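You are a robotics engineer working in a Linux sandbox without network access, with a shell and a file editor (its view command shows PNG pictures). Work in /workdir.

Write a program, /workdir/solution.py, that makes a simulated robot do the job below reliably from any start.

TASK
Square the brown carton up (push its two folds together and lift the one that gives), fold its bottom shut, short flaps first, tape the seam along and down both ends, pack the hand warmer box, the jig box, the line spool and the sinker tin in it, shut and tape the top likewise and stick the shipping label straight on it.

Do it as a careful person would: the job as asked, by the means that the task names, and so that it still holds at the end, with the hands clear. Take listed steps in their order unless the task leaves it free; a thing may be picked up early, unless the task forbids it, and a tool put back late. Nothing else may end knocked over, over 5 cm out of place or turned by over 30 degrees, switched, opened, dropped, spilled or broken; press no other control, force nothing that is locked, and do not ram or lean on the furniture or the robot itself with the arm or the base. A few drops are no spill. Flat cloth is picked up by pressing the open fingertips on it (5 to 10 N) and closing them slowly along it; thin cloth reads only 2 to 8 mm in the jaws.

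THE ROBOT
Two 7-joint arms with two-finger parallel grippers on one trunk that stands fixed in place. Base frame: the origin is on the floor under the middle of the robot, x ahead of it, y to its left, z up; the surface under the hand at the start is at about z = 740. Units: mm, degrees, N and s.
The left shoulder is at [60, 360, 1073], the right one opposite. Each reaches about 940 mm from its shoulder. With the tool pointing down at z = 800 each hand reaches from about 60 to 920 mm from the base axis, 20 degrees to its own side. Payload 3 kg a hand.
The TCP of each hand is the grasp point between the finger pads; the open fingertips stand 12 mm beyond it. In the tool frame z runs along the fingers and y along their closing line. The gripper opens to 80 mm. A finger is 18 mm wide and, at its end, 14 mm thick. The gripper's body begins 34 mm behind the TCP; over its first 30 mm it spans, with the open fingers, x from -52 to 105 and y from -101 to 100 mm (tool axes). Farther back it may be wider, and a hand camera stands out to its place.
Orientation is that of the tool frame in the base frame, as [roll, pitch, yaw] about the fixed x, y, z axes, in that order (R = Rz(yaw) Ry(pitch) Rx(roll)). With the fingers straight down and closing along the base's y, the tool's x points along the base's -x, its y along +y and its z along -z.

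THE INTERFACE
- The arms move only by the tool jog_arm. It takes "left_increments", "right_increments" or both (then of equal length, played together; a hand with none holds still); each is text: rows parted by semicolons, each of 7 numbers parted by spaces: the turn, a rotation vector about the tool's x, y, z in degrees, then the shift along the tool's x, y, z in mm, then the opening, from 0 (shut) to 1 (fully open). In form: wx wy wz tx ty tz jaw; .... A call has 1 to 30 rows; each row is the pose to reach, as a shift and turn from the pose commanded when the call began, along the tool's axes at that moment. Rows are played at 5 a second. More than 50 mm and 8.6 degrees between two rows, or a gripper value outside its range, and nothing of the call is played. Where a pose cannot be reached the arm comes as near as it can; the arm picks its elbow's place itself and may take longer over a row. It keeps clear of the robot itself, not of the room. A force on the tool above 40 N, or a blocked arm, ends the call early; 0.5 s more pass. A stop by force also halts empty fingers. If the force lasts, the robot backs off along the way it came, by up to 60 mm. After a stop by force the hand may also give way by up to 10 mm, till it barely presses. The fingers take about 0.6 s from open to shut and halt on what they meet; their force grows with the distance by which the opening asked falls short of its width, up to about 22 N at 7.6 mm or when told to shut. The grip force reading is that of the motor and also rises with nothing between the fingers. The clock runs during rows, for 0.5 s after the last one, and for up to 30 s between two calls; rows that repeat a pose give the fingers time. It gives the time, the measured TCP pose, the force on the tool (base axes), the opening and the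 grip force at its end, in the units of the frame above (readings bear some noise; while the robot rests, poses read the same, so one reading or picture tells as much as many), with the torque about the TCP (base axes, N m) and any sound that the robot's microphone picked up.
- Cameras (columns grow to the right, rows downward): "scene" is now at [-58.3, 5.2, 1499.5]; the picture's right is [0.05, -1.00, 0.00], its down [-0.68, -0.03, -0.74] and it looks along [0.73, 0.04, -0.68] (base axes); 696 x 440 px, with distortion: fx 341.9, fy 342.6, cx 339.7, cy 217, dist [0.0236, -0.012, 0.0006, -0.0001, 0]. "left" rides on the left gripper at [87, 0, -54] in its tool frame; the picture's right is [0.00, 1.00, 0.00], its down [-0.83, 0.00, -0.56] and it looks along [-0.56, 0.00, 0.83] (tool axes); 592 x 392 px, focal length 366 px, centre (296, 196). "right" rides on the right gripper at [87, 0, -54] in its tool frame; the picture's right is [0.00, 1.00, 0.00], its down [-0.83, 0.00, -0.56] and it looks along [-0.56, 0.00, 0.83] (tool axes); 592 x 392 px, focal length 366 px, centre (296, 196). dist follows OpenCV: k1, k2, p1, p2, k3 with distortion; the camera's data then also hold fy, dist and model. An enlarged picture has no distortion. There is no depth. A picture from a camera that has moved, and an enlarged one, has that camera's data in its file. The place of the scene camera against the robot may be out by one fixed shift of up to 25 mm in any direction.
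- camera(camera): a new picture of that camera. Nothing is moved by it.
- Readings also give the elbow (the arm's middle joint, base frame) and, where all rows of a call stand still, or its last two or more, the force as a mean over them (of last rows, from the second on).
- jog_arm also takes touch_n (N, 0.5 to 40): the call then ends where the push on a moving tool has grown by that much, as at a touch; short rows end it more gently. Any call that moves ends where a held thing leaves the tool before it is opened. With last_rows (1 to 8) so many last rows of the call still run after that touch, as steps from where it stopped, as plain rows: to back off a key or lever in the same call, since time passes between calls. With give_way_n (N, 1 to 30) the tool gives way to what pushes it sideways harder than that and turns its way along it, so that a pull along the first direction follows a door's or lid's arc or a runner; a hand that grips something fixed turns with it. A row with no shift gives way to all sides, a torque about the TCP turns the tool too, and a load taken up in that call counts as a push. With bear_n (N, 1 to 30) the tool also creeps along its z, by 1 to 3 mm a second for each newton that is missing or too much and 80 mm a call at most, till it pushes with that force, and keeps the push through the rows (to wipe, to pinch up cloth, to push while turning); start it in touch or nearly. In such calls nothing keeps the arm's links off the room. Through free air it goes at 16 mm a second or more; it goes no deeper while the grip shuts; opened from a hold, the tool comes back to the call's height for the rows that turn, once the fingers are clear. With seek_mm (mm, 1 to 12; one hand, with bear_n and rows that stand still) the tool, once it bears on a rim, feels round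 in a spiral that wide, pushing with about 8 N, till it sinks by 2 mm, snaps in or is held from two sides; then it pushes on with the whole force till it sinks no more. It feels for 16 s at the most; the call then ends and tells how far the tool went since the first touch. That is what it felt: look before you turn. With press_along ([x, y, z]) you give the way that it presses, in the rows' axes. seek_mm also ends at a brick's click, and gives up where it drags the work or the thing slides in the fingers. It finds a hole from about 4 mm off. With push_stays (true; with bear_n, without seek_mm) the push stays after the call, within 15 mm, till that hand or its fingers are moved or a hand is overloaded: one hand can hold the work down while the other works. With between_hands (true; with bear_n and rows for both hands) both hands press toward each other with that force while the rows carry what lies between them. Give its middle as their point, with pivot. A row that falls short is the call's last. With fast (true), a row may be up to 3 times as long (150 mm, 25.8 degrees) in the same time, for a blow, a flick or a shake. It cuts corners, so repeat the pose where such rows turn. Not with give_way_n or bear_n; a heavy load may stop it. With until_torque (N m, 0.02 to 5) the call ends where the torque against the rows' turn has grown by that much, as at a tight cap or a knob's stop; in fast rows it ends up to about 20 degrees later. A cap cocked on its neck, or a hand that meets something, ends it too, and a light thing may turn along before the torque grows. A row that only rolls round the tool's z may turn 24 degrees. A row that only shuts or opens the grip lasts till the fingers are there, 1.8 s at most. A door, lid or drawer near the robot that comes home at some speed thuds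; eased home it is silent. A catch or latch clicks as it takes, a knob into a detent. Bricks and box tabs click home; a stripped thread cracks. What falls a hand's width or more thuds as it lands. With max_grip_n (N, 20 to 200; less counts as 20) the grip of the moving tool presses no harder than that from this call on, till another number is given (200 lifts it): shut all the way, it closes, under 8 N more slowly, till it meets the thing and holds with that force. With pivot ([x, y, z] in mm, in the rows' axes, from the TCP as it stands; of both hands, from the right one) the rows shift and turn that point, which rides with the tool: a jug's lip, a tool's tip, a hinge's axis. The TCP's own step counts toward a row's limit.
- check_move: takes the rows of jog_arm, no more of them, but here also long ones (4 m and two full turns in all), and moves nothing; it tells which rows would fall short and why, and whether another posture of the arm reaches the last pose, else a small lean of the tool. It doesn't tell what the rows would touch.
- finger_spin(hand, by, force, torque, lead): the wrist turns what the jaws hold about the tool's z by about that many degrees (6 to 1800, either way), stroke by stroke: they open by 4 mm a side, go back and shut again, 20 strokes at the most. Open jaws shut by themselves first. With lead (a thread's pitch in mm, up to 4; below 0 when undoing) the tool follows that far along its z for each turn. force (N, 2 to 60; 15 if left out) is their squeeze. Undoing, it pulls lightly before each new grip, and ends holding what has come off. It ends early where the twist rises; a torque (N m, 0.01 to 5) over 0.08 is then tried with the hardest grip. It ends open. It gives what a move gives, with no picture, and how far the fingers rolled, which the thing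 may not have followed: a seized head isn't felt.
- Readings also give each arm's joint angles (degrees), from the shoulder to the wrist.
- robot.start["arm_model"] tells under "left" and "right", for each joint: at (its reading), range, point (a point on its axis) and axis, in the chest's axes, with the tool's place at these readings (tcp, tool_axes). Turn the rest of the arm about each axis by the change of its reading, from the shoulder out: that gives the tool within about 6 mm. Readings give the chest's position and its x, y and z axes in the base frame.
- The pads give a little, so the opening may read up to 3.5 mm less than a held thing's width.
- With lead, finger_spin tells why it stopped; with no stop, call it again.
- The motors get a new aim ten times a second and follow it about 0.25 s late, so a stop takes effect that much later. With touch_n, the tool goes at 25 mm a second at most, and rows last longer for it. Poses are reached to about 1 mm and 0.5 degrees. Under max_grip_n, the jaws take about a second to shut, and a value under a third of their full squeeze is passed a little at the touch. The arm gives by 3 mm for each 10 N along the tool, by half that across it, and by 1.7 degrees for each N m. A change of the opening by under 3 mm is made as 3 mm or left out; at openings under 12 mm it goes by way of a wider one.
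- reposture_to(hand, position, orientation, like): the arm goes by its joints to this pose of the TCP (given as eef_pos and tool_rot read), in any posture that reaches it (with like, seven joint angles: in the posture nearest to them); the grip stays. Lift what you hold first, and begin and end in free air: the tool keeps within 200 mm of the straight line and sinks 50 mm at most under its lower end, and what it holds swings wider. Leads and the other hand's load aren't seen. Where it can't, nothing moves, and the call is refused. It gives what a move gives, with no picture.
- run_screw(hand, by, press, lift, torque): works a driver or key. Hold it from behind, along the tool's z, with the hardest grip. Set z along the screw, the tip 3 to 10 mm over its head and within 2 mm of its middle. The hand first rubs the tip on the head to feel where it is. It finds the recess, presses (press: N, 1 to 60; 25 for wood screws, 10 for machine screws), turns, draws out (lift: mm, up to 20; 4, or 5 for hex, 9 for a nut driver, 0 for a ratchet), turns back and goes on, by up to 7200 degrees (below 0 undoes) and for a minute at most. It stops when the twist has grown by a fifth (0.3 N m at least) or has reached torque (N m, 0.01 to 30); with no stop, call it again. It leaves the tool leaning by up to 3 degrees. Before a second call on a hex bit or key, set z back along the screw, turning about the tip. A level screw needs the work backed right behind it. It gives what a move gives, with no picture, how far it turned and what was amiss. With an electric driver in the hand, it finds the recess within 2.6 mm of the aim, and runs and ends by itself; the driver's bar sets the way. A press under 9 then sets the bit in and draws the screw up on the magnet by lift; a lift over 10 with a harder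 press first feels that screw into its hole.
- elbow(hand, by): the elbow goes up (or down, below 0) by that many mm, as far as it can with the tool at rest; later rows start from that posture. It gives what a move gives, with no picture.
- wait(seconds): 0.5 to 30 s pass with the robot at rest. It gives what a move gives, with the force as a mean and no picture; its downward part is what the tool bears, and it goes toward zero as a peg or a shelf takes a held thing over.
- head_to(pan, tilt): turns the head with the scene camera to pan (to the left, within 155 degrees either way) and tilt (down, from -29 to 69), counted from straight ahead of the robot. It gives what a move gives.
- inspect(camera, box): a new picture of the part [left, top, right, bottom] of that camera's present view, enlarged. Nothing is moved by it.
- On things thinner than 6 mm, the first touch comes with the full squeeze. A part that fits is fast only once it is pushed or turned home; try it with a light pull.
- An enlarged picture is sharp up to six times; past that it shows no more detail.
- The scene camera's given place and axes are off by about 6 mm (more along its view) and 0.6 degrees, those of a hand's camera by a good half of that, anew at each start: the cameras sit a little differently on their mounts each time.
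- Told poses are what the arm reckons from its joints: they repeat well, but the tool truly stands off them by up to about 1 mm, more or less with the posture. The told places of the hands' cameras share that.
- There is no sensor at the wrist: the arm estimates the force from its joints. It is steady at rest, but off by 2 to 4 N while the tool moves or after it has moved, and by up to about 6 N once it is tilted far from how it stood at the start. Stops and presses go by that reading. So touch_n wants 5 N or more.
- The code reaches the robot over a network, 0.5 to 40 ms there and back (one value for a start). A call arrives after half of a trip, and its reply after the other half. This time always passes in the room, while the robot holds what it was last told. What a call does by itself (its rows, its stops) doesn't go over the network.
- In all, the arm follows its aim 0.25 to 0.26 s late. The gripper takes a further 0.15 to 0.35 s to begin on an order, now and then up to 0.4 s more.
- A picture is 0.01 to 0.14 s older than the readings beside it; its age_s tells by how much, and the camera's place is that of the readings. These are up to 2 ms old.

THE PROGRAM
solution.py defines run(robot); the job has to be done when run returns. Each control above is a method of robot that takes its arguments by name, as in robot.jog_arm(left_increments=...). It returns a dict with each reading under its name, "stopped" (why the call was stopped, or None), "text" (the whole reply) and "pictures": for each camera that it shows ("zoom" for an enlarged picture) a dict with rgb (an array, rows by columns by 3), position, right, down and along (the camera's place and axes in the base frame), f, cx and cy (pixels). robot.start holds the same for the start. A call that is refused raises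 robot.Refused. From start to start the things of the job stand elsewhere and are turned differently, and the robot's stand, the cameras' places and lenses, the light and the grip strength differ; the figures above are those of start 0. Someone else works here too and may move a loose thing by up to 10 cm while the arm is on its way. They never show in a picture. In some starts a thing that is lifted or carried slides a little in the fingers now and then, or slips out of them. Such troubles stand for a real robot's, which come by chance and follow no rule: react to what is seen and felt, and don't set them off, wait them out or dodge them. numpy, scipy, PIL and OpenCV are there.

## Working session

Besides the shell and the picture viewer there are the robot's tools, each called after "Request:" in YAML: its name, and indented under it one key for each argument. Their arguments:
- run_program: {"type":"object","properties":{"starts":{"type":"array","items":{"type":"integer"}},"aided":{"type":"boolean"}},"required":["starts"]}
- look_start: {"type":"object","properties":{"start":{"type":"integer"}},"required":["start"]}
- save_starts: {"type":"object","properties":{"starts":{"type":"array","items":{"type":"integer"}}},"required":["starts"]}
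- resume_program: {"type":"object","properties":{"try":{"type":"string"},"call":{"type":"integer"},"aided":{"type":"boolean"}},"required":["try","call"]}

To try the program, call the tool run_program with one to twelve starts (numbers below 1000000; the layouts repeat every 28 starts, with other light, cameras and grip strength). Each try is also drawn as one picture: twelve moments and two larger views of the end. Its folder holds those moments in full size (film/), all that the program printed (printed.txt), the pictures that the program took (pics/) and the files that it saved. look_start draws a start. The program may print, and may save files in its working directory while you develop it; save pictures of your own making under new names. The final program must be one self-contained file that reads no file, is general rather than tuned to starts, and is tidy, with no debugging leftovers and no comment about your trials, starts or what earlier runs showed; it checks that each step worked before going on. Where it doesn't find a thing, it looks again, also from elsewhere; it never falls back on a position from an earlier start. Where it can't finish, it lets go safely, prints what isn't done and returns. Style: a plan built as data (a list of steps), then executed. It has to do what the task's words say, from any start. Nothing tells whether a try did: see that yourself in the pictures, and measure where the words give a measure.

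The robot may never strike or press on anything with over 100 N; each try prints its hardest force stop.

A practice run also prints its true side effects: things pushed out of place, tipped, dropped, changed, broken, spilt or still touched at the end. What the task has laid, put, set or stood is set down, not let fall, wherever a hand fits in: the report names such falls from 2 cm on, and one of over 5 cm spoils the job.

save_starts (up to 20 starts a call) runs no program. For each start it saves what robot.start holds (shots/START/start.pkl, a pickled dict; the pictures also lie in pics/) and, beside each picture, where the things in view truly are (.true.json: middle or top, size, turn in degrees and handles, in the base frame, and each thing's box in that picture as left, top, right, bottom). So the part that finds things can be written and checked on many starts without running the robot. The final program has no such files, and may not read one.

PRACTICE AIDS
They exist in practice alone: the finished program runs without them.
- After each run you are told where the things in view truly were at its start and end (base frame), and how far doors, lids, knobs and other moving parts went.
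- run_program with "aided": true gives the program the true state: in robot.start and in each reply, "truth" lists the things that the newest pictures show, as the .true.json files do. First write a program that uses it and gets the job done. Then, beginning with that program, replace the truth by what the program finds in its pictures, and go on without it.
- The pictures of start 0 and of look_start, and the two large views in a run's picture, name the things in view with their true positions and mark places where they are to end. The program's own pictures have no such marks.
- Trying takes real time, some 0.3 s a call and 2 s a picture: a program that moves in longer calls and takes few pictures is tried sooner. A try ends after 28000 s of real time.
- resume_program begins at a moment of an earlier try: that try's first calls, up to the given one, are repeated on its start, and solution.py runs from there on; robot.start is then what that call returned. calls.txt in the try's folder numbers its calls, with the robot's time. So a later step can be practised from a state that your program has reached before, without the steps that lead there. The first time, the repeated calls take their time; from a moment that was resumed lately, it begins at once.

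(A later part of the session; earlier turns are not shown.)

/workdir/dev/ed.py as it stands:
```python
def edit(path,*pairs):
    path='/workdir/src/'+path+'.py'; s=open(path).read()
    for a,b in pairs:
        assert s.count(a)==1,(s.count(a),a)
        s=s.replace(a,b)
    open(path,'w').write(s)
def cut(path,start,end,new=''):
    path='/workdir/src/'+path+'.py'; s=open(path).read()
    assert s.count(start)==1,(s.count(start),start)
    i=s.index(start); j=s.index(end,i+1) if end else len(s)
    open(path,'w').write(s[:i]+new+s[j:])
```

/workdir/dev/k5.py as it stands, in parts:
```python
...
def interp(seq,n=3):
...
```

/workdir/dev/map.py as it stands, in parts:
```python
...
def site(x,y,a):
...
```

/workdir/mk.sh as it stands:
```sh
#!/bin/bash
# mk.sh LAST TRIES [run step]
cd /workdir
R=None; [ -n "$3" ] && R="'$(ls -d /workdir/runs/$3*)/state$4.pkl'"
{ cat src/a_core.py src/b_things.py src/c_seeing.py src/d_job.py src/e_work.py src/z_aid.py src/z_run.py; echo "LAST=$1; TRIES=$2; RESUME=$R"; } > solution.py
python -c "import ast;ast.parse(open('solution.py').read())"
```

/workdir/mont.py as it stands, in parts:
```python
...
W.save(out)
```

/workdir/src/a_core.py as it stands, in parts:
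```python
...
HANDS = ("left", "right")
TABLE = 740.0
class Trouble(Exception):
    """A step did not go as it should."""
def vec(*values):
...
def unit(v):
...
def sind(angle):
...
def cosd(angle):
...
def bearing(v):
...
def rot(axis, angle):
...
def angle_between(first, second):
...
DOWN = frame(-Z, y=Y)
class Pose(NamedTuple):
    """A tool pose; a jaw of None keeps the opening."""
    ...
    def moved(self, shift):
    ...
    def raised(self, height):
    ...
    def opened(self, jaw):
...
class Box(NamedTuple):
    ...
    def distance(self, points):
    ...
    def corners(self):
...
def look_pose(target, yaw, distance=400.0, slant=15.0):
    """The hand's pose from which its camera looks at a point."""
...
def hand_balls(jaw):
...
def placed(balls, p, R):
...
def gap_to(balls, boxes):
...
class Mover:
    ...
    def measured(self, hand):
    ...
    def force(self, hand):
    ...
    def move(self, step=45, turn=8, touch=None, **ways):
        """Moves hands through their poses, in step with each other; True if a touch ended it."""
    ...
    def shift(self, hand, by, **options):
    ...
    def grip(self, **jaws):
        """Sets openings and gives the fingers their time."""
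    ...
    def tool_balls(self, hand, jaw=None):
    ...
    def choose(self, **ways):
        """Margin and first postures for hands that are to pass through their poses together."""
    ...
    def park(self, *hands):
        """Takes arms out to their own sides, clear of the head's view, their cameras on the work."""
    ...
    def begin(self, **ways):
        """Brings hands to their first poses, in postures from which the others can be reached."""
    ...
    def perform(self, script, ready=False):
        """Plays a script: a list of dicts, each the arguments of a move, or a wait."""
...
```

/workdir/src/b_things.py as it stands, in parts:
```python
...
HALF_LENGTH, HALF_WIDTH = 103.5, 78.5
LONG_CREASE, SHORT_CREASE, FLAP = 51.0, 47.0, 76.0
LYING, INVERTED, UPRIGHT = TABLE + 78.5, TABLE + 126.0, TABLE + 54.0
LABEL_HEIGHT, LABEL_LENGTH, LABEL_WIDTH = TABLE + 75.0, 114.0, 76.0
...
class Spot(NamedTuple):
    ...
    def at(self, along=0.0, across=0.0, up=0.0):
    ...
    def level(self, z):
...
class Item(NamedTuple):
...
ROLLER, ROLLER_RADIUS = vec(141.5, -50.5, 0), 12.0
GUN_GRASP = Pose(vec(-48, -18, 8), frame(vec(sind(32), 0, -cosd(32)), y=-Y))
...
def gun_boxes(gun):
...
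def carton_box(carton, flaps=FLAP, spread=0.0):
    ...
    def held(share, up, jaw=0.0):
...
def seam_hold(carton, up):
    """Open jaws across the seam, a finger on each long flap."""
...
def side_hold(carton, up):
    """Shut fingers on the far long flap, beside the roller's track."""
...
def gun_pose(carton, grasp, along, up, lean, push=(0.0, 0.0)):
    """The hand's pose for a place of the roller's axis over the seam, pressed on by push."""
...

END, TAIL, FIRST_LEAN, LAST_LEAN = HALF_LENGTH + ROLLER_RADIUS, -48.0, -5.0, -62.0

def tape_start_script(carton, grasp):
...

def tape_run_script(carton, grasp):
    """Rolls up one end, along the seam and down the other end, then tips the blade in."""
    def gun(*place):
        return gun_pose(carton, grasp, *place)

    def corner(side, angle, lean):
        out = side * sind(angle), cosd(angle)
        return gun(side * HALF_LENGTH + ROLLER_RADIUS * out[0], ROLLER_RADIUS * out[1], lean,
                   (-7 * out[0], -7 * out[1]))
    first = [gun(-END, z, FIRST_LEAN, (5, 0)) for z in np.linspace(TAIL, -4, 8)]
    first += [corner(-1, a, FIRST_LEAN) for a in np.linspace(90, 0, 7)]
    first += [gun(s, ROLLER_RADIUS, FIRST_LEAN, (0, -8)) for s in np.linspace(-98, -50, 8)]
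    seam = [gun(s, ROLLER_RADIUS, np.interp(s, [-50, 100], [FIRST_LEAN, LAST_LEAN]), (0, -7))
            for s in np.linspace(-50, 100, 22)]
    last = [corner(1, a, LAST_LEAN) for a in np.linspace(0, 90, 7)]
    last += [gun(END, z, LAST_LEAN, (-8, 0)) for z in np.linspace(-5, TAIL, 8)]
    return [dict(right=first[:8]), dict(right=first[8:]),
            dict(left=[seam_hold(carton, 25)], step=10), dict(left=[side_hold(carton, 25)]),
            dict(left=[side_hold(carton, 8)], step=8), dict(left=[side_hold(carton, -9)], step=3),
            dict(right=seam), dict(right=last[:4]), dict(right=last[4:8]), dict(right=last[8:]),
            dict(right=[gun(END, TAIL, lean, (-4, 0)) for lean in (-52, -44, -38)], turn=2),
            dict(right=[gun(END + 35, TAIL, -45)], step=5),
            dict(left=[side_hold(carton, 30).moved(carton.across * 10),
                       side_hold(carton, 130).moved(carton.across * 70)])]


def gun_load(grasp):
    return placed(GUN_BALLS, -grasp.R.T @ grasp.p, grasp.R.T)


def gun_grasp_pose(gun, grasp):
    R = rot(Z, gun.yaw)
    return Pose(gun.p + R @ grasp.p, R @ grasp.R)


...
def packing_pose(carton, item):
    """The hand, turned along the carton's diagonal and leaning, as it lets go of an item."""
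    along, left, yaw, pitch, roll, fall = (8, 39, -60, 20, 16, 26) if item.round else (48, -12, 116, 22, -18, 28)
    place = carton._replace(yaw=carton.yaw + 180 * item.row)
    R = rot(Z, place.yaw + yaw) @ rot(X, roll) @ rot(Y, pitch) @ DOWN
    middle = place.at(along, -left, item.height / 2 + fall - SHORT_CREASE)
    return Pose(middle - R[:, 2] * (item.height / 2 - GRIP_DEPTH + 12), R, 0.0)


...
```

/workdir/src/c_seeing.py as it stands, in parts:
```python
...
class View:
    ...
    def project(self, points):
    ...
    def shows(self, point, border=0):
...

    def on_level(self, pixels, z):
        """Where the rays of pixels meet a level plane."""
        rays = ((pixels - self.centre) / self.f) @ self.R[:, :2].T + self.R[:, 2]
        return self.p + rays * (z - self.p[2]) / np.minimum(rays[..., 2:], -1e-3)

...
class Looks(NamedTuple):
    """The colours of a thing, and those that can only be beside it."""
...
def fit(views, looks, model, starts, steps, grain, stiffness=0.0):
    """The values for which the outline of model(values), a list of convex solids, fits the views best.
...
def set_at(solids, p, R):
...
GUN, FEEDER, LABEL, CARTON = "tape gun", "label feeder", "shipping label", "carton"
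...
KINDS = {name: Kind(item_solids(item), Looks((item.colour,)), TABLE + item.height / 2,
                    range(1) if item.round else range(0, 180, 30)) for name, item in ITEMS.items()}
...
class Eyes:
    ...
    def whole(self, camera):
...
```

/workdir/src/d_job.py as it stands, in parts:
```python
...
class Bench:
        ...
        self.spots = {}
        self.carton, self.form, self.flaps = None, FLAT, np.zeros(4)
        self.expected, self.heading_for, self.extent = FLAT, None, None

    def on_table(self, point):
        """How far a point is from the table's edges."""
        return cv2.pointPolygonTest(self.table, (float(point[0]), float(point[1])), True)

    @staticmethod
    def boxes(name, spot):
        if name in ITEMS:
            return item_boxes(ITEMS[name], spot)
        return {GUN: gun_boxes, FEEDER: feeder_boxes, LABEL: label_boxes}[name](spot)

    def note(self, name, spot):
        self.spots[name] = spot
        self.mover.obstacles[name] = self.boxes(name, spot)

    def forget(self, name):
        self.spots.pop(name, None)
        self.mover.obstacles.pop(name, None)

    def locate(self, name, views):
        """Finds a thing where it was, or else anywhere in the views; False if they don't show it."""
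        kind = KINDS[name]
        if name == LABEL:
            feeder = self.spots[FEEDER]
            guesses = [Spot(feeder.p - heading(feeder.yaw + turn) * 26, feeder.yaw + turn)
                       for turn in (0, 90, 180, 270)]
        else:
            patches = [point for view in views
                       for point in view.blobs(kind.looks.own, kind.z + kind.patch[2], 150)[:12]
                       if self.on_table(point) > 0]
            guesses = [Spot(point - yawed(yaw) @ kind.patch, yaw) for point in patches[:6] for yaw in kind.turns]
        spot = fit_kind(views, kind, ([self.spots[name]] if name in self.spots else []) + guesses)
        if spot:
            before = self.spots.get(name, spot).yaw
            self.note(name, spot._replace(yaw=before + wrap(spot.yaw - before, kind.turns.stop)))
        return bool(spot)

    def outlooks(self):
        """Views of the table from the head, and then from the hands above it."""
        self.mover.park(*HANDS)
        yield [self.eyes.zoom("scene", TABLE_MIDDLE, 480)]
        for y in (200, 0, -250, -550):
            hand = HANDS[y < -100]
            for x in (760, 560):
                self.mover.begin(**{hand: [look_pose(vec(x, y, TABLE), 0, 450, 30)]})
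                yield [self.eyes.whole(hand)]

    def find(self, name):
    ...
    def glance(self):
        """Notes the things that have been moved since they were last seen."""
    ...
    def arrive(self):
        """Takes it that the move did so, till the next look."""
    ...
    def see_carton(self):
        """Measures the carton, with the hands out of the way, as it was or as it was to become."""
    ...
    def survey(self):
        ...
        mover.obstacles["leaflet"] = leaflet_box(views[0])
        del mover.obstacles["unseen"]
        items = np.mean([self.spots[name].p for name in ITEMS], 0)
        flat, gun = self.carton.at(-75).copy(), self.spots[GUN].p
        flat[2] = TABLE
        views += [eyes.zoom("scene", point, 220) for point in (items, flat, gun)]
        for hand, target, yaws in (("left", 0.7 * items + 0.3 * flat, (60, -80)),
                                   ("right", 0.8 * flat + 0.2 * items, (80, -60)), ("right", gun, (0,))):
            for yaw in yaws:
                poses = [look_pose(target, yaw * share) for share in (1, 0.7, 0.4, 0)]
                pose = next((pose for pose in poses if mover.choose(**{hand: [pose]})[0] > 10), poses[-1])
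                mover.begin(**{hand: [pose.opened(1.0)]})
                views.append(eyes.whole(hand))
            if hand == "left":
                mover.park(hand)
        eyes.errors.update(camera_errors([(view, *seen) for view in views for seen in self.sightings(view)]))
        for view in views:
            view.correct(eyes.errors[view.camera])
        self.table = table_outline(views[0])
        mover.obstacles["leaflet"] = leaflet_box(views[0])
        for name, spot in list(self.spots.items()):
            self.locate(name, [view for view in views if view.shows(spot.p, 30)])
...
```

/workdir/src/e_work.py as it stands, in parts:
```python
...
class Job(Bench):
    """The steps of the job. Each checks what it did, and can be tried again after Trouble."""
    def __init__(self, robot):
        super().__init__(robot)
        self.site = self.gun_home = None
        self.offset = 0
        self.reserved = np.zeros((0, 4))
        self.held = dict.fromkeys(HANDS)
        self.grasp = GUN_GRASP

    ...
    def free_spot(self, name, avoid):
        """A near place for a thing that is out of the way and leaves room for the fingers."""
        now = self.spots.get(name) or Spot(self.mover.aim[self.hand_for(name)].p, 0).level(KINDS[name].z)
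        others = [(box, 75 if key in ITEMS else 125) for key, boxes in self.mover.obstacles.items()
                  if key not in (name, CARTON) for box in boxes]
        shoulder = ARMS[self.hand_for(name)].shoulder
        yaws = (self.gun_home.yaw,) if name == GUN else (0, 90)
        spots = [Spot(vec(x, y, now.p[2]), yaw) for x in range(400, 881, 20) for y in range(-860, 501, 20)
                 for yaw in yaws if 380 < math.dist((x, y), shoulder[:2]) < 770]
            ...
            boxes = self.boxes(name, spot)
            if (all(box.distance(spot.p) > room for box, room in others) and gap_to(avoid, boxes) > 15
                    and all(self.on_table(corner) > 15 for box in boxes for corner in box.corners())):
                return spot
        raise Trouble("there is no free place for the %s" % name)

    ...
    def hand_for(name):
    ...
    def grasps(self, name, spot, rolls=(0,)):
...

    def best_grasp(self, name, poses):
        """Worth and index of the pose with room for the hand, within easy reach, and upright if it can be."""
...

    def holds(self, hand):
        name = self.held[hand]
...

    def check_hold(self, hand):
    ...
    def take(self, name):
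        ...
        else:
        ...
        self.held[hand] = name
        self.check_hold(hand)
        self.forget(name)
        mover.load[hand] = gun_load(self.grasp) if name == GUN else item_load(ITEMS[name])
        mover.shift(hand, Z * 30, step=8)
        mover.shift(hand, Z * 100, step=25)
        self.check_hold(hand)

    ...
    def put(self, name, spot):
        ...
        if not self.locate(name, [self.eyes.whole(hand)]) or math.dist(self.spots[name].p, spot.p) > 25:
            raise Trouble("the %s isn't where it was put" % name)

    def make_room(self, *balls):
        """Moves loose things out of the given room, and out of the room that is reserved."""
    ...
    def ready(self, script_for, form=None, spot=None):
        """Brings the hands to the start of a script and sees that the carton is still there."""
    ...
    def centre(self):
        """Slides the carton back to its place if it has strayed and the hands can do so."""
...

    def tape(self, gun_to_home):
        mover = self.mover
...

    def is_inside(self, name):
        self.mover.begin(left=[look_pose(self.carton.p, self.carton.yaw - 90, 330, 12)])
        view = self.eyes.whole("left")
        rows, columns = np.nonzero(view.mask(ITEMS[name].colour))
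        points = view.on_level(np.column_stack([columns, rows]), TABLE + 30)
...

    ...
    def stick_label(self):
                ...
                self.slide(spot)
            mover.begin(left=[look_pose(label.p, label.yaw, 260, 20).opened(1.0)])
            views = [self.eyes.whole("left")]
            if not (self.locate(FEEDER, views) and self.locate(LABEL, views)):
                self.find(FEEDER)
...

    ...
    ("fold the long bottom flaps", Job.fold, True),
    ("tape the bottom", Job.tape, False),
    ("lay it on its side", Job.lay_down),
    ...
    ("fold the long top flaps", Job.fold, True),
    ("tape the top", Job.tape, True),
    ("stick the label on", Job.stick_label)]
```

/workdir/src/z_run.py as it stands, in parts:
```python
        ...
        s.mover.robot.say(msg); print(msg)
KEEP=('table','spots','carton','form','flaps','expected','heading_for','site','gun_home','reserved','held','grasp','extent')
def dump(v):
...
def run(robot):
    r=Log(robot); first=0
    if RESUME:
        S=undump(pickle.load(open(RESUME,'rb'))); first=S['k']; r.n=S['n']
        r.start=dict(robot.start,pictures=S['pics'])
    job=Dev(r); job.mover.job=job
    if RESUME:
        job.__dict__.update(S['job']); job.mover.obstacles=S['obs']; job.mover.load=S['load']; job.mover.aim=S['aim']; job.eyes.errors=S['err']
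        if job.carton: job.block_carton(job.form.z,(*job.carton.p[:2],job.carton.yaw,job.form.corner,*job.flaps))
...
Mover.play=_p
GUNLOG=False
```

```bash
cd /workdir; python - <<'E'
exec(open('/workdir/dev/ed.py').read())
edit('b_things',("TABLE + 126.0, TABLE + 54.0","TABLE + 126.0, TABLE + 52.0"),
("(8, 39, -60, 20, 16, 26) if item.round else (48, -12, 116, 22, -18, 28)","(7, 39, -62, 21, 17, 22) if item.round else (49, -15, 115, 24, -19, 25)"),
("item.height / 2 + fall - SHORT_CREASE)","item.height / 2 + fall - 45)"),
("HALF_LENGTH + ROLLER_RADIUS, -48.0,","HALF_LENGTH + ROLLER_RADIUS, -55.0,"))
cut('b_things',"def tape_run_script(","def gun_load(",'''def tape_run_script(carton, grasp):
    """Rolls up one end, along the seam and down the other end, then tips the blade in."""
    def gun(*place):
        return gun_pose(carton, grasp, *place)

    def corner(side, angles, lean):
        outs = [(side * sind(angle), cosd(angle)) for angle in angles]
        return [gun(side * HALF_LENGTH + ROLLER_RADIUS * out[0], ROLLER_RADIUS * out[1], lean,
                    (-7 * out[0], -7 * out[1])) for out in outs]

    def seam(start, end):
        return [gun(s, ROLLER_RADIUS, np.interp(s, [-50, 100], [FIRST_LEAN, LAST_LEAN]), (0, -8))
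                for s in np.linspace(start, end, round((end - start) / 7) + 1)[1:]]
    return [dict(right=[gun(-END, z, FIRST_LEAN, (5, 0)) for z in np.linspace(TAIL, -4, 8)]),
            dict(right=corner(-1, np.linspace(90, 0, 7), FIRST_LEAN) + seam(-103, -96), bear=SEAM_PUSH),
            dict(right=seam(-96, -75), bear=SEAM_PUSH), dict(right=seam(-75, -50), bear=SEAM_PUSH),
            dict(left=[seam_hold(carton, 25)], step=10), dict(left=[side_hold(carton, 25)]),
            dict(left=[side_hold(carton, 8)], step=8), dict(left=[side_hold(carton, -9)], step=3),
            *[dict(right=seam(start, start + 25), bear=SEAM_PUSH) for start in (-50, -25, 0)],
            dict(right=seam(25, 100)), dict(right=corner(1, (0, 15, 30, 45), LAST_LEAN)),
            dict(right=corner(1, (60, 75, 90), LAST_LEAN) + [gun(END, -5, LAST_LEAN, (-8, 0))]),
            dict(right=[gun(END, z, LAST_LEAN, (-8, 0)) for z in np.linspace(-11, TAIL, 8)]),
            dict(right=[gun(END, TAIL, lean, (-4, 0)) for lean in (-52, -44, -38)], turn=2),
            dict(right=[gun(END + 35, TAIL, -45)], step=5),
            dict(left=[side_hold(carton, 30).moved(carton.across * 10),
                       side_hold(carton, 130).moved(carton.across * 70)])]


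def slid(grasp, along, up, pitch):
    """A hold on the gun after that has slid and tipped between the jaws."""
    return Pose(grasp.p + vec(along, 0, up), rot(Y, pitch) @ grasp.R)


''')
edit('b_things',("END, TAIL, FIRST_LEAN, LAST_LEAN =","SEAM_PUSH = 9.0\nEND, TAIL, FIRST_LEAN, LAST_LEAN ="))
edit('c_seeing',("    def on_level(self, pixels, z):",'''    def saturation(self, points):
        columns, rows = np.clip(self.project(np.array(points)), 0, self.size - 1).astype(int).T
        return np.median(self.hsv[rows, columns, 1])

    def on_level(self, pixels, z):'''))
edit('d_job',("    def outlooks(self):",'''    def look_from(self, hand, target, yaw, distance, slants=(15, 30, 45)):
        """Takes a hand's camera to where it sees a point, as near to the asked way as the arm allows."""
        poses = [look_pose(target, yaw + turn, distance, slant)
                 for turn in (0, 25, -25, 50, -50, 80, -80) for slant in slants]
        margins = []
        for pose in poses:
            room = gap_to(placed(self.mover.tool_balls(hand), pose.p, pose.R), self.mover.boxes())
            margins.append(min(self.mover.choose(**{hand: [pose]})[0], room - 25))
            if margins[-1] > 10:
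                break
        self.mover.begin(**{hand: [poses[int(np.argmax(margins))]]})
        return self.eyes.whole(hand)

    def outlooks(self):'''),
('''                self.mover.begin(**{hand: [look_pose(vec(x, y, TABLE), 0, 450, 30)]})
                yield [self.eyes.whole(hand)]
''','''                yield [self.look_from(hand, vec(x, y, TABLE), 0, 450)]
'''),
('''            for yaw in yaws:
                poses = [look_pose(target, yaw * share) for share in (1, 0.7, 0.4, 0)]
                pose = next((pose for pose in poses if mover.choose(**{hand: [pose]})[0] > 10), poses[-1])
                mover.begin(**{hand: [pose.opened(1.0)]})
                views.append(eyes.whole(hand))
''','''            views += [self.look_from(hand, target, yaw, 400) for yaw in yaws]
'''))
cut('e_work',"    def tape(self, gun_to_home):","    def is_inside(",'''    def see_gun(self):
        """How the gun seems to have slid and tipped from the meant hold, to the hand's camera."""
        hand = self.mover.measured("right")

        def model(values):
            grasp = slid(GUN_GRASP, *values)
            R = hand.R @ grasp.R.T
            return set_at(KINDS[GUN].solids, hand.p - R @ grasp.p, R)
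        looks = Looks(("blue",), ("table", "amber", "card", "white"))
        return fit([self.eyes.whole("right")], looks, model, [(0, 0, 0)], (3, 2, 2), 0.4, (0.2, 2, 0.2)).values

    def roll_tape(self):
        """Runs the gun over the seam, feeling for the first end and keeping the roller pressed on."""
        mover = self.mover
        script = self.ready(lambda carton: tape_start_script(carton, self.grasp) + tape_run_script(carton, self.grasp),
                            self.form._replace(long=90, short=90))
        self.check_hold("right")
        slip = self.see_gun() - self.gun_seen
        print('   slip',slip.round(1),self.gun_seen.round(1))
        if np.abs(slip).max() > 8:
            self.put_gun_down()
            raise Trouble("the tape gun has slid in the fingers")
        self.grasp = slid(GUN_GRASP, *slip) if np.abs(slip).max() > 1.5 else GUN_GRASP
        script = tape_start_script(self.carton, self.grasp)
        mover.perform(script[1:-1], True)
        weight = mover.force("right")[2]
        mover.perform(script[-1:], True)
        hand = mover.measured("right")
        roller = hand.p + hand.R @ self.grasp.R.T @ (ROLLER - self.grasp.p)
        carton = self.carton._replace(p=self.carton.at((roller - self.carton.p) @ self.carton.along + END))
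        sunk = 1.0
        for line in tape_run_script(carton, self.grasp):
            push = line.pop("bear", None)
            mover.move(**dict(line, right=[pose.raised(-sunk) for pose in line["right"]]) if "right" in line else line)
            for _ in range(5 if push else 0):
                missing = push - (mover.force("right")[2] - weight)
                sunk += 0.2 * missing
                if missing < 5:
                    break
                mover.shift("right", -Z * 0.2 * missing)
        self.arrive()

    def put_gun_down(self):
        """Puts the gun back, or aside while its own place is needed."""
        free = gap_to(self.reserved, gun_boxes(self.gun_home)) > 5
        self.put(GUN, self.gun_home if free else self.free_spot(GUN, self.reserved))

    def bare_places(self):
        """Those parts of the seam and of the ends that show no tape."""
        carton, views = self.carton, self.see_carton()
        places = {"the seam at %d" % along: (Z, [carton.at(along + step, 0, 53) for step in (-4, 0, 4)])
                  for along in range(-90, 91, 20)}
        for side, name in ((1, "left"), (-1, "right")):
            places["the %s end" % name] = (carton.along * side,
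                                           [carton.at(HALF_LENGTH * side, 0, 53 - down) for down in (24, 28, 32)])
        bare = []
        for name, (normal, points) in places.items():
            def facing(view):
                return unit(view.p - points[1]) @ normal if view.shows(points[1], 20) else -1
            if max(map(facing, views)) < 0.5:
                hand = HANDS[(points[1] - carton.p) @ carton.along < 0]
                views.append(self.look_from(hand, points[1], bearing(carton.p - points[1]), 330, (50, 40)))
            view = max(views, key=facing)
            middle, beside = (view.saturation([point + carton.across * off for point in points for off in offs])
                              for offs in ((-9, -4, 4, 9), (-52, -44, 44, 52)))
            print('%.0f'%(100*(middle-beside)),end=' ')
            if middle - beside < 0.07:
                bare.append(name)
        return bare

    def tape(self):
        if self.form.long < 80 or self.bare_places():
            self.centre()
            self.take(GUN)
            self.roll_tape()
        if self.held["right"]:
            self.mover.park("left")
            self.put_gun_down()
        bare = self.bare_places()
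        if bare or self.form.long < 80:
            raise Trouble("there is no tape on " + ", ".join(bare or ["the flaps"]))

    def return_gun(self):
        self.glance()
        if not self.gun_at_home:
            self.take(GUN)
            self.put(GUN, self.gun_home)

''')
edit('e_work',("Job.tape, False)","Job.tape)"),("Job.tape, True)","Job.tape)"),
('''Job.stick_label)]''','''Job.stick_label),
    ("put the tape gun back", Job.return_gun)]'''),
("        self.offset = 0\n","        self.gun_at_home, self.gun_seen = True, np.zeros(3)\n"),
('''        self.check_hold(hand)
        self.forget(name)
''','''        self.check_hold(hand)
        if name == GUN:
            self.gun_home = self.spots[GUN] if self.gun_at_home else self.gun_home
            self.gun_at_home, self.gun_seen = False, self.see_gun()
        self.forget(name)
'''),
('''            raise Trouble("the %s isn't where it was put" % name)
''','''            raise Trouble("the %s isn't where it was put" % name)
        self.gun_at_home |= spot is self.gun_home
'''),
('''        self.mover.begin(left=[look_pose(self.carton.p, self.carton.yaw - 90, 330, 12)])
        view = self.eyes.whole("left")
''','''        view = self.look_from("left", self.carton.p, self.carton.yaw - 90, 330, (12, 20))
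'''),
('''            mover.begin(left=[look_pose(label.p, label.yaw, 260, 20).opened(1.0)])
            views = [self.eyes.whole("left")]
''','''            mover.grip(left=1.0)
            views = [self.look_from("left", label.p, label.yaw, 260)]
'''))
cut('e_work',"    def best_grasp(self","    def holds(",'''    @staticmethod
    def hand_room(pose, boxes):
        """The gap between obstacles and a hand that comes straight down to a pose."""
        balls = placed(hand_balls(pose.jaw), pose.p, pose.R)
        return gap_to(np.vstack([balls + (0, 0, up, 0) for up in range(0, 131, 26)]), boxes)

    def best_grasp(self, name, poses):
        """Worth and index of the pose with room for the hand, within easy reach, and upright if it can be."""
        hand, boxes = self.hand_for(name), self.mover.boxes(ignore=(name,))
        carton = self.mover.obstacles[CARTON]
        worths = [min(self.hand_room(pose, boxes), self.hand_room(pose, carton) / 2, 8) * 3
                  - 50 * abs(pose.R[2, 1]) - angle_between(pose.R, DOWN) / 30 for pose in poses]
        return max((worths[k] + min(self.mover.choose(**{hand: [poses[k].raised(130), poses[k]]})[0], 15), k)
                   for k in np.argsort(worths)[::-1][:8])

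    def is_clear(self, name, spot, avoid, gap):
        """Whether a thing there is out of the way, and can be taken while the carton stands open."""
        spread = [carton_box(self.site.level(UPRIGHT), 58, 62)]
        return (gap_to(avoid, self.boxes(name, spot)) > gap
                and max(self.hand_room(pose, spread) for pose in self.grasps(name, spot)) > gap + 10)

''')
edit('e_work',('''if name in self.spots
                     and gap_to(avoid, self.mover.obstacles[name]) < 5]''','''if name in self.spots
                     and not self.is_clear(name, self.spots[name], avoid, 5)]'''),
('''            if (all(box.distance(spot.p) > room for box, room in others) and gap_to(avoid, boxes) > 15
                    and all(self.on_table(corner) > 15 for box in boxes for corner in box.corners())):''',
'''            if (all(box.distance(spot.p) > room for box, room in others)
                    and all(self.on_table(corner) > 15 for box in boxes for corner in box.corners())
                    and self.is_clear(name, spot, avoid, 20)):'''))
edit('z_run',("'extent')","'extent','gun_at_home','gun_seen')"),("job.__dict__.update(S['job']); job.mover.obstacles","job.__dict__.update({a:b for a,b in S['job'].items() if b is not None}); job.mover.obstacles"),
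("    if RESUME:\n        job.__dict__","    if RESUME:\n        for a in ('carton','heading_for'):\n            if S['job'][a] and S['job'][a].p[2]==794: S['job'][a]=S['job'][a].level(UPRIGHT)\n        for a in ('form','expected'):\n            if S['job'][a].z==794: S['job'][a]=S['job'][a]._replace(z=UPRIGHT)\n        job.__dict__"),("GUNLOG=False","GUNLOG=True"))
E
./mk.sh 99 1 055_start6 17
```

```text
(no output)
```

Request:
resume_program:
  try: "055_start6"
  call: 439
  aided: true

```text
start 6: the program ran to its end; ended at 802 s after 14 calls; force stops 0; side effects: jig box was let fall 3 cm into its place; picture: runs/056_start6/film.png
truly, at the start (base frame, mm): hand warmer box middle [706.0, 147.0, 757.0], turned -56.0 degrees; brown carton inside top [655.0, -125.0, 818.0], turned -90.0 degrees; jig box middle [605.0, 282.0, 753.0], turned 141.0 degrees; line spool middle [577.0, 178.0, 752.0], turned -171.0 degrees; sinker tin middle [710.0, 272.0, 754.0], turned -8.0 degrees; shipping label middle [851.0, 89.0, 815.0], turned -100.0 degrees; brown carton back bottom flap middle [611.0, -275.0, 751.0], turned to 0.0 degrees (shut 90.0, open 0.0); brown carton front bottom flap middle [611.0, -125.0, 742.0], turned to 0.0 degrees (shut 90.0, open 0.0); brown carton left bottom flap middle [615.0, -100.0, 748.0], turned to 0.0 degrees (shut 90.0, open 0.0); brown carton back wall middle [700.0, -275.0, 751.0], turned to 178.0 degrees (shut 90.0, open 0.0); brown carton left wall middle [700.0, -100.0, 748.0], turned to 2.0 degrees (shut 90.0, open 0.0); brown carton back top flap middle [789.0, -275.0, 751.0], turned to 0.0 degrees (shut 90.0, open 0.0); brown carton left top flap middle [785.0, -100.0, 748.0], turned to 0.0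 degrees (shut 90.0, open 0.0); brown carton front top flap middle [789.0, -125.0, 742.0], turned to 0.0 degrees (shut 90.0, open 0.0); blue tape gun middle [749.0, -461.0, 769.0], turned 6.0 degrees
truly, at the end (base frame, mm): brown carton middle [698.0, -18.0, 792.0], turned -57.0 degrees; jig box middle [657.0, -111.0, 760.0], turned -127.0 degrees; line spool middle [591.0, -78.0, 758.0], turned -105.0 degrees; sinker tin middle [674.0, -42.0, 769.0], turned -128.0 degrees; shipping label middle [851.0, 90.0, 815.0], turned -101.0 degrees; brown carton left top flap middle [599.0, -7.0, 841.0], turned to 87.1 degrees (shut 90.0, open 0.0); brown carton back top flap middle [594.0, -86.0, 867.0], turned to 51.4 degrees (shut 90.0, open 0.0); brown carton front top flap middle [673.0, -34.0, 867.0], turned to 51.3 degrees (shut 90.0, open 0.0); brown carton left wall middle [578.0, 25.0, 792.0], turned to 89.8 degrees (shut 90.0, open 0.0); brown carton right top flap middle [668.0, -113.0, 841.0], turned to 87.1 degrees (shut 90.0, open 0.0); brown carton back wall middle [569.0, -102.0, 792.0], turned to 90.2 degrees (shut 90.0, open 0.0); blue tape gun middle [798.0, -420.0, 769.0], turned 10.0 degrees; brown carton front bottom flap middle [666.0, -39.0, 742.0], turned to 90.0 degrees (shut 90.0, open 0.0); brown carton right wall middle [689.0, -145.0, 792.0], turned to 89.8 degrees (shut 90.0, open 0.0); brown carton right bottom flap middle [668.0, -113.0, 745.0], turned to 89.7 degrees (shut 90.0, open 0.0); label feeder middle [876.0, 85.0, 777.0], turned -101.0 degrees
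truly, parts that move: brown carton back bottom flap turns from 90 (shut) to 0 (open) degrees: 0 at the start, 0 to 0 on the way, 0 at the end; brown carton front bottom flap turns from 90 (shut) to 0 (open) degrees: 0 at the start, 0 to 90.1 on the way, 90 at the end; brown carton left bottom flap turns from 90 (shut) to 0 (open) degrees: 0 at the start, 0 to 89.8 on the way, 89.7 at the end; brown carton back wall turns from 90 (shut) to 0 (open) degrees: 178 at the start, 90.2 to 178 on the way, 90.2 at the end; brown carton left wall turns from 90 (shut) to 0 (open) degrees: 2 at the start, 2 to 89.8 on the way, 89.8 at the end; brown carton back top flap turns from 90 (shut) to 0 (open) degrees: 0 at the start, -50.1 to 87.9 on the way, 51.4 at the end; brown carton left top flap turns from 90 (shut) to 0 (open) degrees: 0 at the start, -122.2 to 137.3 on the way, 87.1 at the end; brown carton front top flap turns from 90 (shut) to 0 (open) degrees: 0 at the start, -50.6 to 87.3 on the way, 51.3 at the end
  TROUBLE #453 tape the top stopped (right hand): the held thing left the tool; the commanded pose is now the measured one
```

```bash
cd /workdir/runs/056_start6; cut -c1-250 log.txt | tail -14; ls pics/*.png | xargs -n1 basename | tr '\n' ' '; python /workdir/mont.py /workdir/pics/m.png 3 0.8 $(ls pics/*right.png | tail -2) $(ls film/* | tail -3 | head -1)
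```

```text
442 t786 rep r q-79,50,68,118,-75,27,-152 d2 | L 466,382,1198 F1,1,-0 g80 R 703,-482,947 F1,4,-0 g48 | 
443 t0 cam {'camera': 'right'} |  | taken
# SEEN tape gun [0.3 4.  0. ] -0.1
444 t787 jog r5 q-66,57,50,111,-94,18,-138 | L 466,382,1198 F-0,2,0 g80 R 704,-481,818 F1,2,0 g48 | 
445 t789 jog r1 q-63,62,46,107,-100,16,-133 | L 466,382,1198 F1,2,0 g80 R 704,-481,777 F2,3,0 g48 | 
446 t791 jog r4 q-63,62,46,107,-100,16,-133 | L 466,382,1198 F1,2,0 g80 R 703,-481,777 F2,2,-0 g22 | 
447 t0 cam {'camera': 'right'} |  | taken
448 t793 jog r4 q-65,58,49,110,-95,17,-136 | L 466,382,1198 F2,1,-1 g80 R 704,-480,807 F1,2,-4 g22 | 
449 t795 jog r4 q-73,49,61,117,-78,22,-148 | L 467,382,1198 F2,1,1 g80 R 703,-481,907 F1,2,-5 g22 | 
450 t798 jog l4 q-1,-31,-8,132,16,75,-83 r4 q-73,49,61,116,-78,22,-148 | L 466,383,1198 F2,1,1 g48 R 703,-481,907 F0,2,-4 g22 | 
451 t799 rep l q3,-4,9,124,5,53,-51 d0 | L 595,234,1083 F2,2,0 g48 R 703,-481,907 F0,2,-5 g22 | 
452 t801 rep l q7,22,27,116,-6,30,-20 d0 | L 596,-8,950 F2,2,0 g48 R 704,-481,908 F1,2,-5 g22 | 
453 t802 rep r q-72,53,67,115,-82,18,-108 d11 | L 597,-6,949 F2,2,-0 g48 R 724,-427,944 F2,2,0 g0 | stopped (right hand): the held thing left the tool; the commanded pose is now the measured one
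# TROUBLE stopped (right hand): the held thing left the tool; the commanded pose is now the measured one
491_zoom.png 495_right.png 499_right.png 
```

View /workdir/pics/m.png

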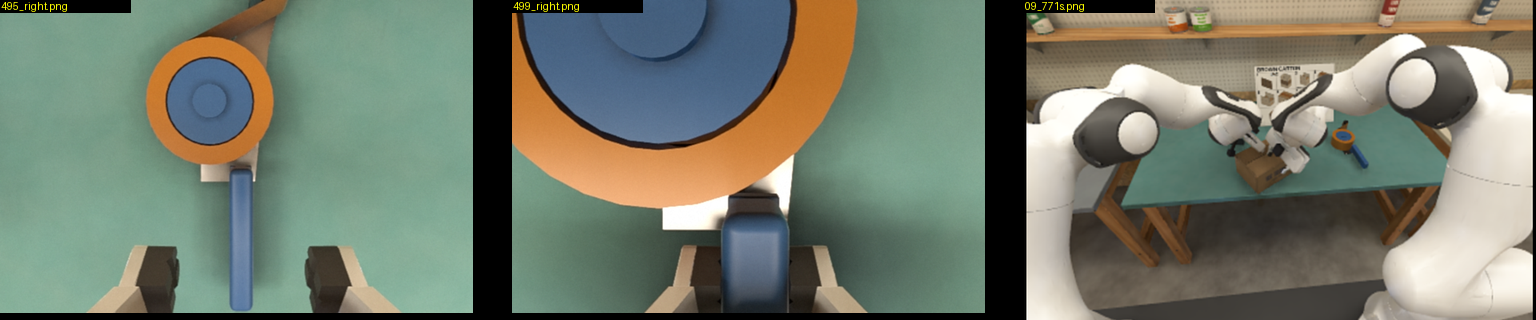

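```bash
cd /workdir; ./mk.sh 99 3 055_start6 17
```

```text
(no output)
```

Request:
resume_program:
  try: "055_start6"
  call: 439
  aided: true

```text
start 6: the program ran to its end; ended at 874 s after 64 calls; force stops 0; side effects: jig box was let fall 3 cm into its place; picture: runs/057_start6/film.png
truly, at the start (base frame, mm): hand warmer box middle [706.0, 147.0, 757.0], turned -56.0 degrees; brown carton inside top [655.0, -125.0, 818.0], turned -90.0 degrees; jig box middle [605.0, 282.0, 753.0], turned 141.0 degrees; line spool middle [577.0, 178.0, 752.0], turned -171.0 degrees; sinker tin middle [710.0, 272.0, 754.0], turned -8.0 degrees; shipping label middle [851.0, 89.0, 815.0], turned -100.0 degrees; brown carton back bottom flap middle [611.0, -275.0, 751.0], turned to 0.0 degrees (shut 90.0, open 0.0); brown carton front bottom flap middle [611.0, -125.0, 742.0], turned to 0.0 degrees (shut 90.0, open 0.0); brown carton left bottom flap middle [615.0, -100.0, 748.0], turned to 0.0 degrees (shut 90.0, open 0.0); brown carton back wall middle [700.0, -275.0, 751.0], turned to 178.0 degrees (shut 90.0, open 0.0); brown carton left wall middle [700.0, -100.0, 748.0], turned to 2.0 degrees (shut 90.0, open 0.0); brown carton back top flap middle [789.0, -275.0, 751.0], turned to 0.0 degrees (shut 90.0, open 0.0); brown carton left top flap middle [785.0, -100.0, 748.0], turned to 0.0 degrees (shut 90.0, open 0.0); brown carton front top flap middle [789.0, -125.0, 742.0], turned to 0.0 degrees (shut 90.0, open 0.0); blue tape gun middle [749.0, -461.0, 769.0], turned 6.0 degrees
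truly, at the end (base frame, mm): brown carton middle [698.0, -18.0, 792.0], turned -57.0 degrees; jig box middle [658.0, -111.0, 760.0], turned -127.0 degrees; shipping label middle [851.0, 90.0, 815.0], turned -101.0 degrees
truly, parts that move: brown carton back bottom flap turns from 90 (shut) to 0 (open) degrees: 0 at the start, 0 to 0 on the way, 0 at the end; brown carton front bottom flap turns from 90 (shut) to 0 (open) degrees: 0 at the start, 0 to 0 on the way, 0 at the end; brown carton left bottom flap turns from 90 (shut) to 0 (open) degrees: 0 at the start, 0 to 0 on the way, 0 at the end; brown carton back wall turns from 90 (shut) to 0 (open) degrees: 178 at the start, 90.2 to 178 on the way, 90.2 at the end; brown carton left wall turns from 90 (shut) to 0 (open) degrees: 2 at the start, 2 to 89.8 on the way, 89.8 at the end; brown carton back top flap turns from 90 (shut) to 0 (open) degrees: 0 at the start, 0 to 90.3 on the way, 90.2 at the end; brown carton left top flap turns from 90 (shut) to 0 (open) degrees: 0 at the start, 0 to 90 on the way, 90 at the end; brown carton front top flap turns from 90 (shut) to 0 (open) degrees: 0 at the start, 0 to 90.3 on the way, 90.3 at the end
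   slip [ 0.6  2.5 -0.3] [-0.1 -2.2 -1.4]
   ro [-133.8    0.6  -54.8] aim [-133.5   -0.   -55. ] F [ 1.3  3.6 -4.7] g 22.0
   ro [-114.4    0.3  -54.8] aim [-107.7   -0.   -54.5] F [-2.4  3.  -3.9] g 22.0 rip
   ro [-114.4    0.5   -5. ] aim [-107.9   -0.    -4.5] F [-2.8  3.1 -5.1] g 22.0 snap, rip
   ro [-1.002e+02  1.000e-01  1.110e+01] aim [-95.7  -0.5   9.2] F [-2.8  2.4  0.7] g 22.0 rip
   ro [-75.6   0.1  11.9] aim [-74.7  -0.5   8.4] F [-1.   3.4  4.8] g 22.0 rip
   ro [-50.2   0.4  11.8] aim [-49.7  -0.5   8.5] F [-0.5  2.6  5.8] g 22.0
   ro [-23.3  -0.5  11.5] aim [-23.2  -0.5   8.8] F [1.2 3.3 3.5] g 22.0 rip
   ro [ 0.8 -0.1 11.6] aim [ 3.1 -0.5  8.2] F [0.5 3.9 3. ] g 22.0 rip
   ro [27.5 -0.4 11.3] aim [29.3 -0.4  7.1] F [2.6 2.3 5.7] g 22.0 rip
   ro [108.3  -2.    5.6] aim [105.3  -0.3   3.3] F [7.5 4.2 1.3] g 22.0 rip, rip
   ro [113.4  -1.    4.2] aim [112.5  -0.4   5.2] F [ 1.4  4.1 -5.2] g 22.0
   ro [114.2  -0.3   0.9] aim [111.5  -0.4  -2.2] F [8.3 5.1 0.2] g 22.0
   ro [115.8  -1.4 -54.2] aim [111.5  -0.4 -52.2] F [ 4.7  4.4 -4.2] g 22.0 rip, rip, snap, rip
   ro [117.6  -1.4 -55.6] aim [ 1.123e+02 -1.000e-01 -5.460e+01] F [ 6.   3.5 -4. ] g 22.0 snap
   ro [152.1  -0.3 -57.2] aim [151.6  -0.  -56.5] F [ 0.5  3.9 -5.7] g 22.0
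  TROUBLE #491 tape the top stopped in row 4 (right hand): the held thing left the tool; the commanded pose is now the measured one
  C 633 -61 123 90 90 90 90 90 err [-0.2 -1. ] 0.1 
  C 634 -61 123 90 90 90 90 90 err [-0.1 -1.1] 0.1 
30 29 28 28 28 28 28 28 28 29 26 Traceback (most recent call last):
  File "solution.py", line 2159, in run
    action(job,*args); break
    ~~~~~~^^^^^^^^^^^
  File "solution.py", line 1940, in tape
    if self.form.long < 80 or self.bare_places():
                              ~~~~~~~~~~~~~~~~^^
  File "solution.py", line 1929, in bare_places
    hand = HANDS[(points[1] - carton.p) @ carton.along < 0]
           ~~~~~^^^^^^^^^^^^^^^^^^^^^^^^^^^^^^^^^^^^^^^^^^^
TypeError: tuple indices must be integers or slices, not numpy.bool
```

```bash
cd /workdir/runs/057_start6; cut -c1-220 log.txt | grep -v " ins " | tail -26 | sed 's/L 46[0-9],38[0-9],119[0-9] F[^ ]* //'; python /workdir/mont.py /workdir/pics/m.png 3 0.8 $(ls pics/*right.png | tail -1) $(ls pics/*zoom.png | tail -5)
```

```text
476 t835 jog r11 q4,44,65,122,-129,87,63 | L 646,34,862 F-1,1,14 g0 R 479,149,967 F-1,9,1 g22 | heard: rip, rip
477 t836 jog r4 q4,46,66,121,-129,88,63 | L 646,34,861 F-2,3,15 g0 R 478,153,968 F3,3,-5 g22 | 
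478 t838 jog r4 q5,46,65,121,-129,88,63 | L 646,33,862 F-1,3,14 g0 R 476,155,962 F-0,10,0 g22 | 
479 t840 jog r8 q8,51,60,120,-133,90,67 | L 647,33,861 F-1,2,16 g0 R 477,154,910 F1,6,-4 g22 | heard: rip, rip, snap, rip
480 t843 jog r13 q-16,47,74,127,-132,70,78 | L 647,33,862 F-1,3,15 g0 R 510,104,960 F-0,7,-4 g22 | heard: snap
481 t846 jog r13 q-2,49,68,122,-130,79,75 | L 647,33,862 F-1,3,15 g0 R 479,151,945 F3,3,-6 g22 | 
482 t847 jog l4 q-33,64,72,85,-17,64,-128 | L 705,71,996 F1,2,-0 g0 R 479,152,945 F2,2,-6 g22 | 
483 t849 rep l q-18,17,32,108,-0,69,-106 d1 | L 610,220,1002 F-0,0,3 g0 R 479,152,945 F2,4,-6 g22 | 
484 t852 rep l q-3,-31,-7,132,16,75,-83 d1 | g0 R 479,152,945 F2,4,-5 g22 | 
485 t854 rep r q-0,38,71,130,-137,67,35 d2 | g0 R 367,198,977 F3,3,-5 g22 | 
486 t856 rep r q-16,39,71,126,-122,59,-8 d2 | g0 R 510,95,958 F2,4,-7 g22 | 
487 t857 rep r q-31,41,70,121,-106,50,-52 d1 | g0 R 617,-32,954 F1,3,-5 g22 | 
488 t859 rep r q-47,42,70,116,-90,42,-95 d2 | g0 R 697,-179,967 F1,4,-6 g22 | 
489 t860 rep r q-63,51,70,116,-90,37,-120 d2 | g0 R 718,-331,934 F1,3,-4 g22 | 
490 t862 rep r q-79,60,70,116,-89,32,-146 d4 | g0 R 703,-481,909 F0,4,-5 g22 | 
491 t863 jog r5 q-73,62,60,113,-95,25,-141 | g0 R 705,-481,843 F2,2,-0 g0 | stopped in row 4 (right hand): the held thing left the tool; the commanded pose is now the measured one
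# TROUBLE stopped in row 4 (right hand): the held thing left the tool; the commanded pose is now the measured one
492 t864 jog l4 q-2,-31,-8,132,16,75,-82 | g40 R 705,-480,843 F2,3,-0 g0 | 
493 t866 jog r4 q-73,62,60,113,-95,25,-141 | g40 R 705,-480,843 F2,3,-0 g40 | 
494 t869 jog r9 q-87,51,80,120,-73,34,-154 | g40 R 689,-482,997 F1,3,-1 g40 | 
495 t871 rep r q-43,12,30,124,-31,56,-121 d1 | g40 R 566,-535,949 F1,1,0 g40 | 
496 t873 rep r q1,-28,-19,128,11,77,-89 d0 | g40 R 466,-463,1198 F1,1,-1 g40 | 
#   C 633 -61 123 90 90 90 90 90 err [-0.2 -1. ] 0.1 
# SEEN shipping label [-0.1  0.9  0. ] 0.2
# SEEN shipping label [-0.6  0.9  0. ] 0.7
#   C 634 -61 123 90 90 90 90 90 err [-0.1 -1.1] 0.1 
```

View /workdir/pics/m.png

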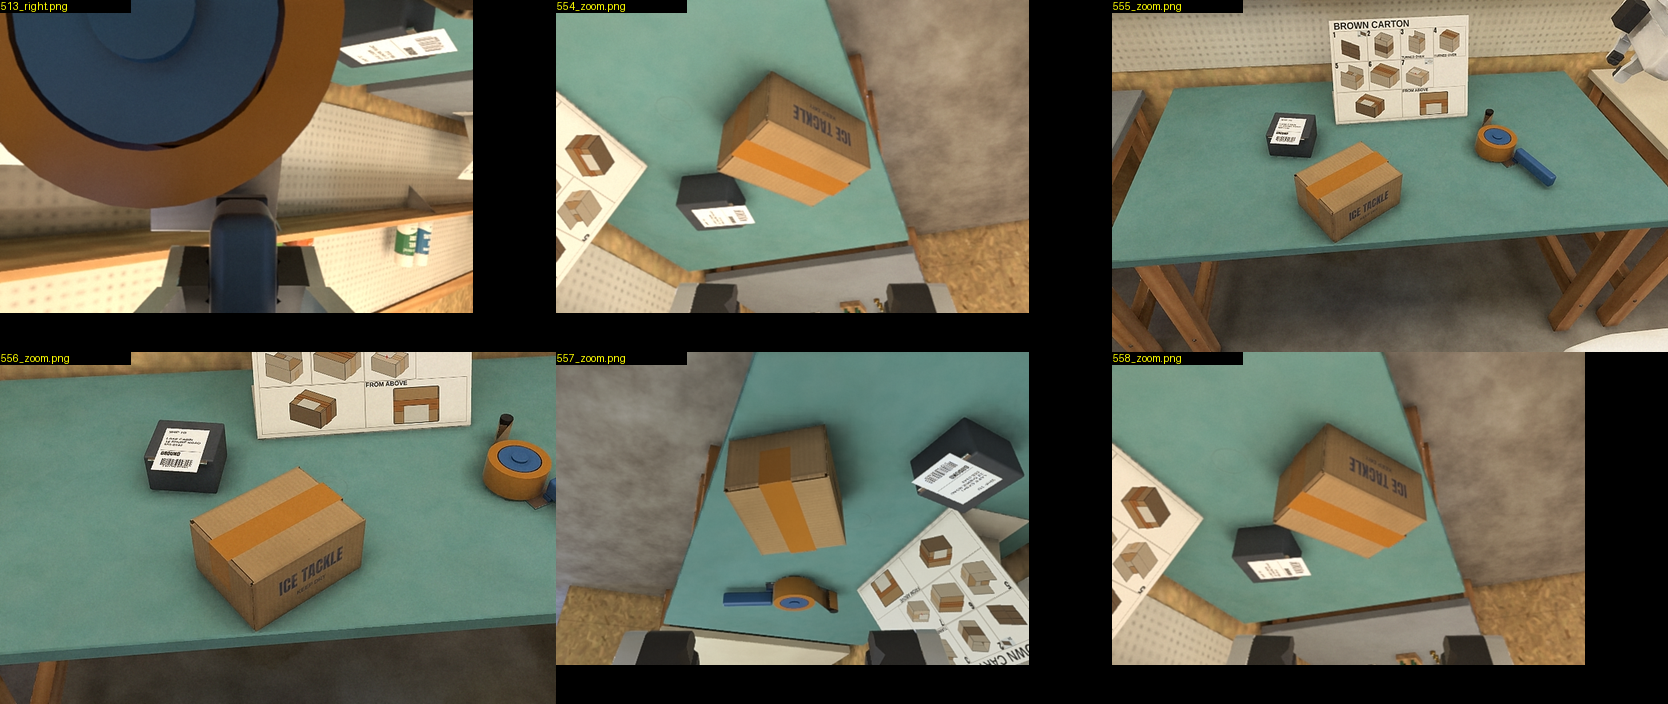

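```bash
cd /workdir; python - <<'E'
exec(open('/workdir/dev/ed.py').read())
edit('b_things',("HALF_LENGTH + ROLLER_RADIUS, -55.0,","HALF_LENGTH + ROLLER_RADIUS, -47.0,"),
('''        outs = [(side * sind(angle), cosd(angle)) for angle in angles]
        return [gun(side * HALF_LENGTH + ROLLER_RADIUS * out[0], ROLLER_RADIUS * out[1], lean,
                    (-7 * out[0], -7 * out[1])) for out in outs]
''','''        """Round the long flaps' ends, and round the end wall's rim, which lies a little lower."""
        poses = []
        for angle in angles:
            out = vec(side * sind(angle), cosd(angle))
            edge = vec(side * 100, 0) if angle < 60 else vec(side * HALF_LENGTH, -6)
            poses.append(gun(*(edge + ROLLER_RADIUS * out), lean, -7 * out))
        return poses
'''),
("np.linspace(TAIL, -4, 8)]),","np.linspace(TAIL, -10, 8)]),"),
("corner(-1, np.linspace(90, 0, 7), FIRST_LEAN) + seam(-103, -96)","corner(-1, (90, 75, 61, 59, 45, 30, 15, 0), FIRST_LEAN) + seam(-100, -94)"),
("seam(-96, -75)","seam(-94, -75)"),
("dict(right=seam(25, 100)), dict(right=corner(1, (0, 15, 30, 45), LAST_LEAN)),","dict(right=seam(25, 95)), dict(right=corner(1, (0, 15, 30, 45, 59), LAST_LEAN)),"),
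("corner(1, (60, 75, 90), LAST_LEAN) + [gun(END, -5, LAST_LEAN, (-8, 0))]","corner(1, (61, 75, 90), LAST_LEAN) + [gun(END, -10, LAST_LEAN, (-8, 0))]"),
("np.linspace(-11, TAIL, 8)","np.linspace(-15, TAIL - 3, 7)"))
edit('e_work',("HANDS[(points[1] - carton.p) @ carton.along < 0]",'"left" if (points[1] - carton.p) @ carton.along > 0 else "right"'),
("if np.abs(slip).max() > 1.5 else","if (np.abs(slip) > (1.5, 3.5, 2)).any() else"),("(0.2, 2, 0.2)","(0.2, 10, 0.2)"))
E
./mk.sh 99 3 055_start6 17
```

```text
(no output)
```

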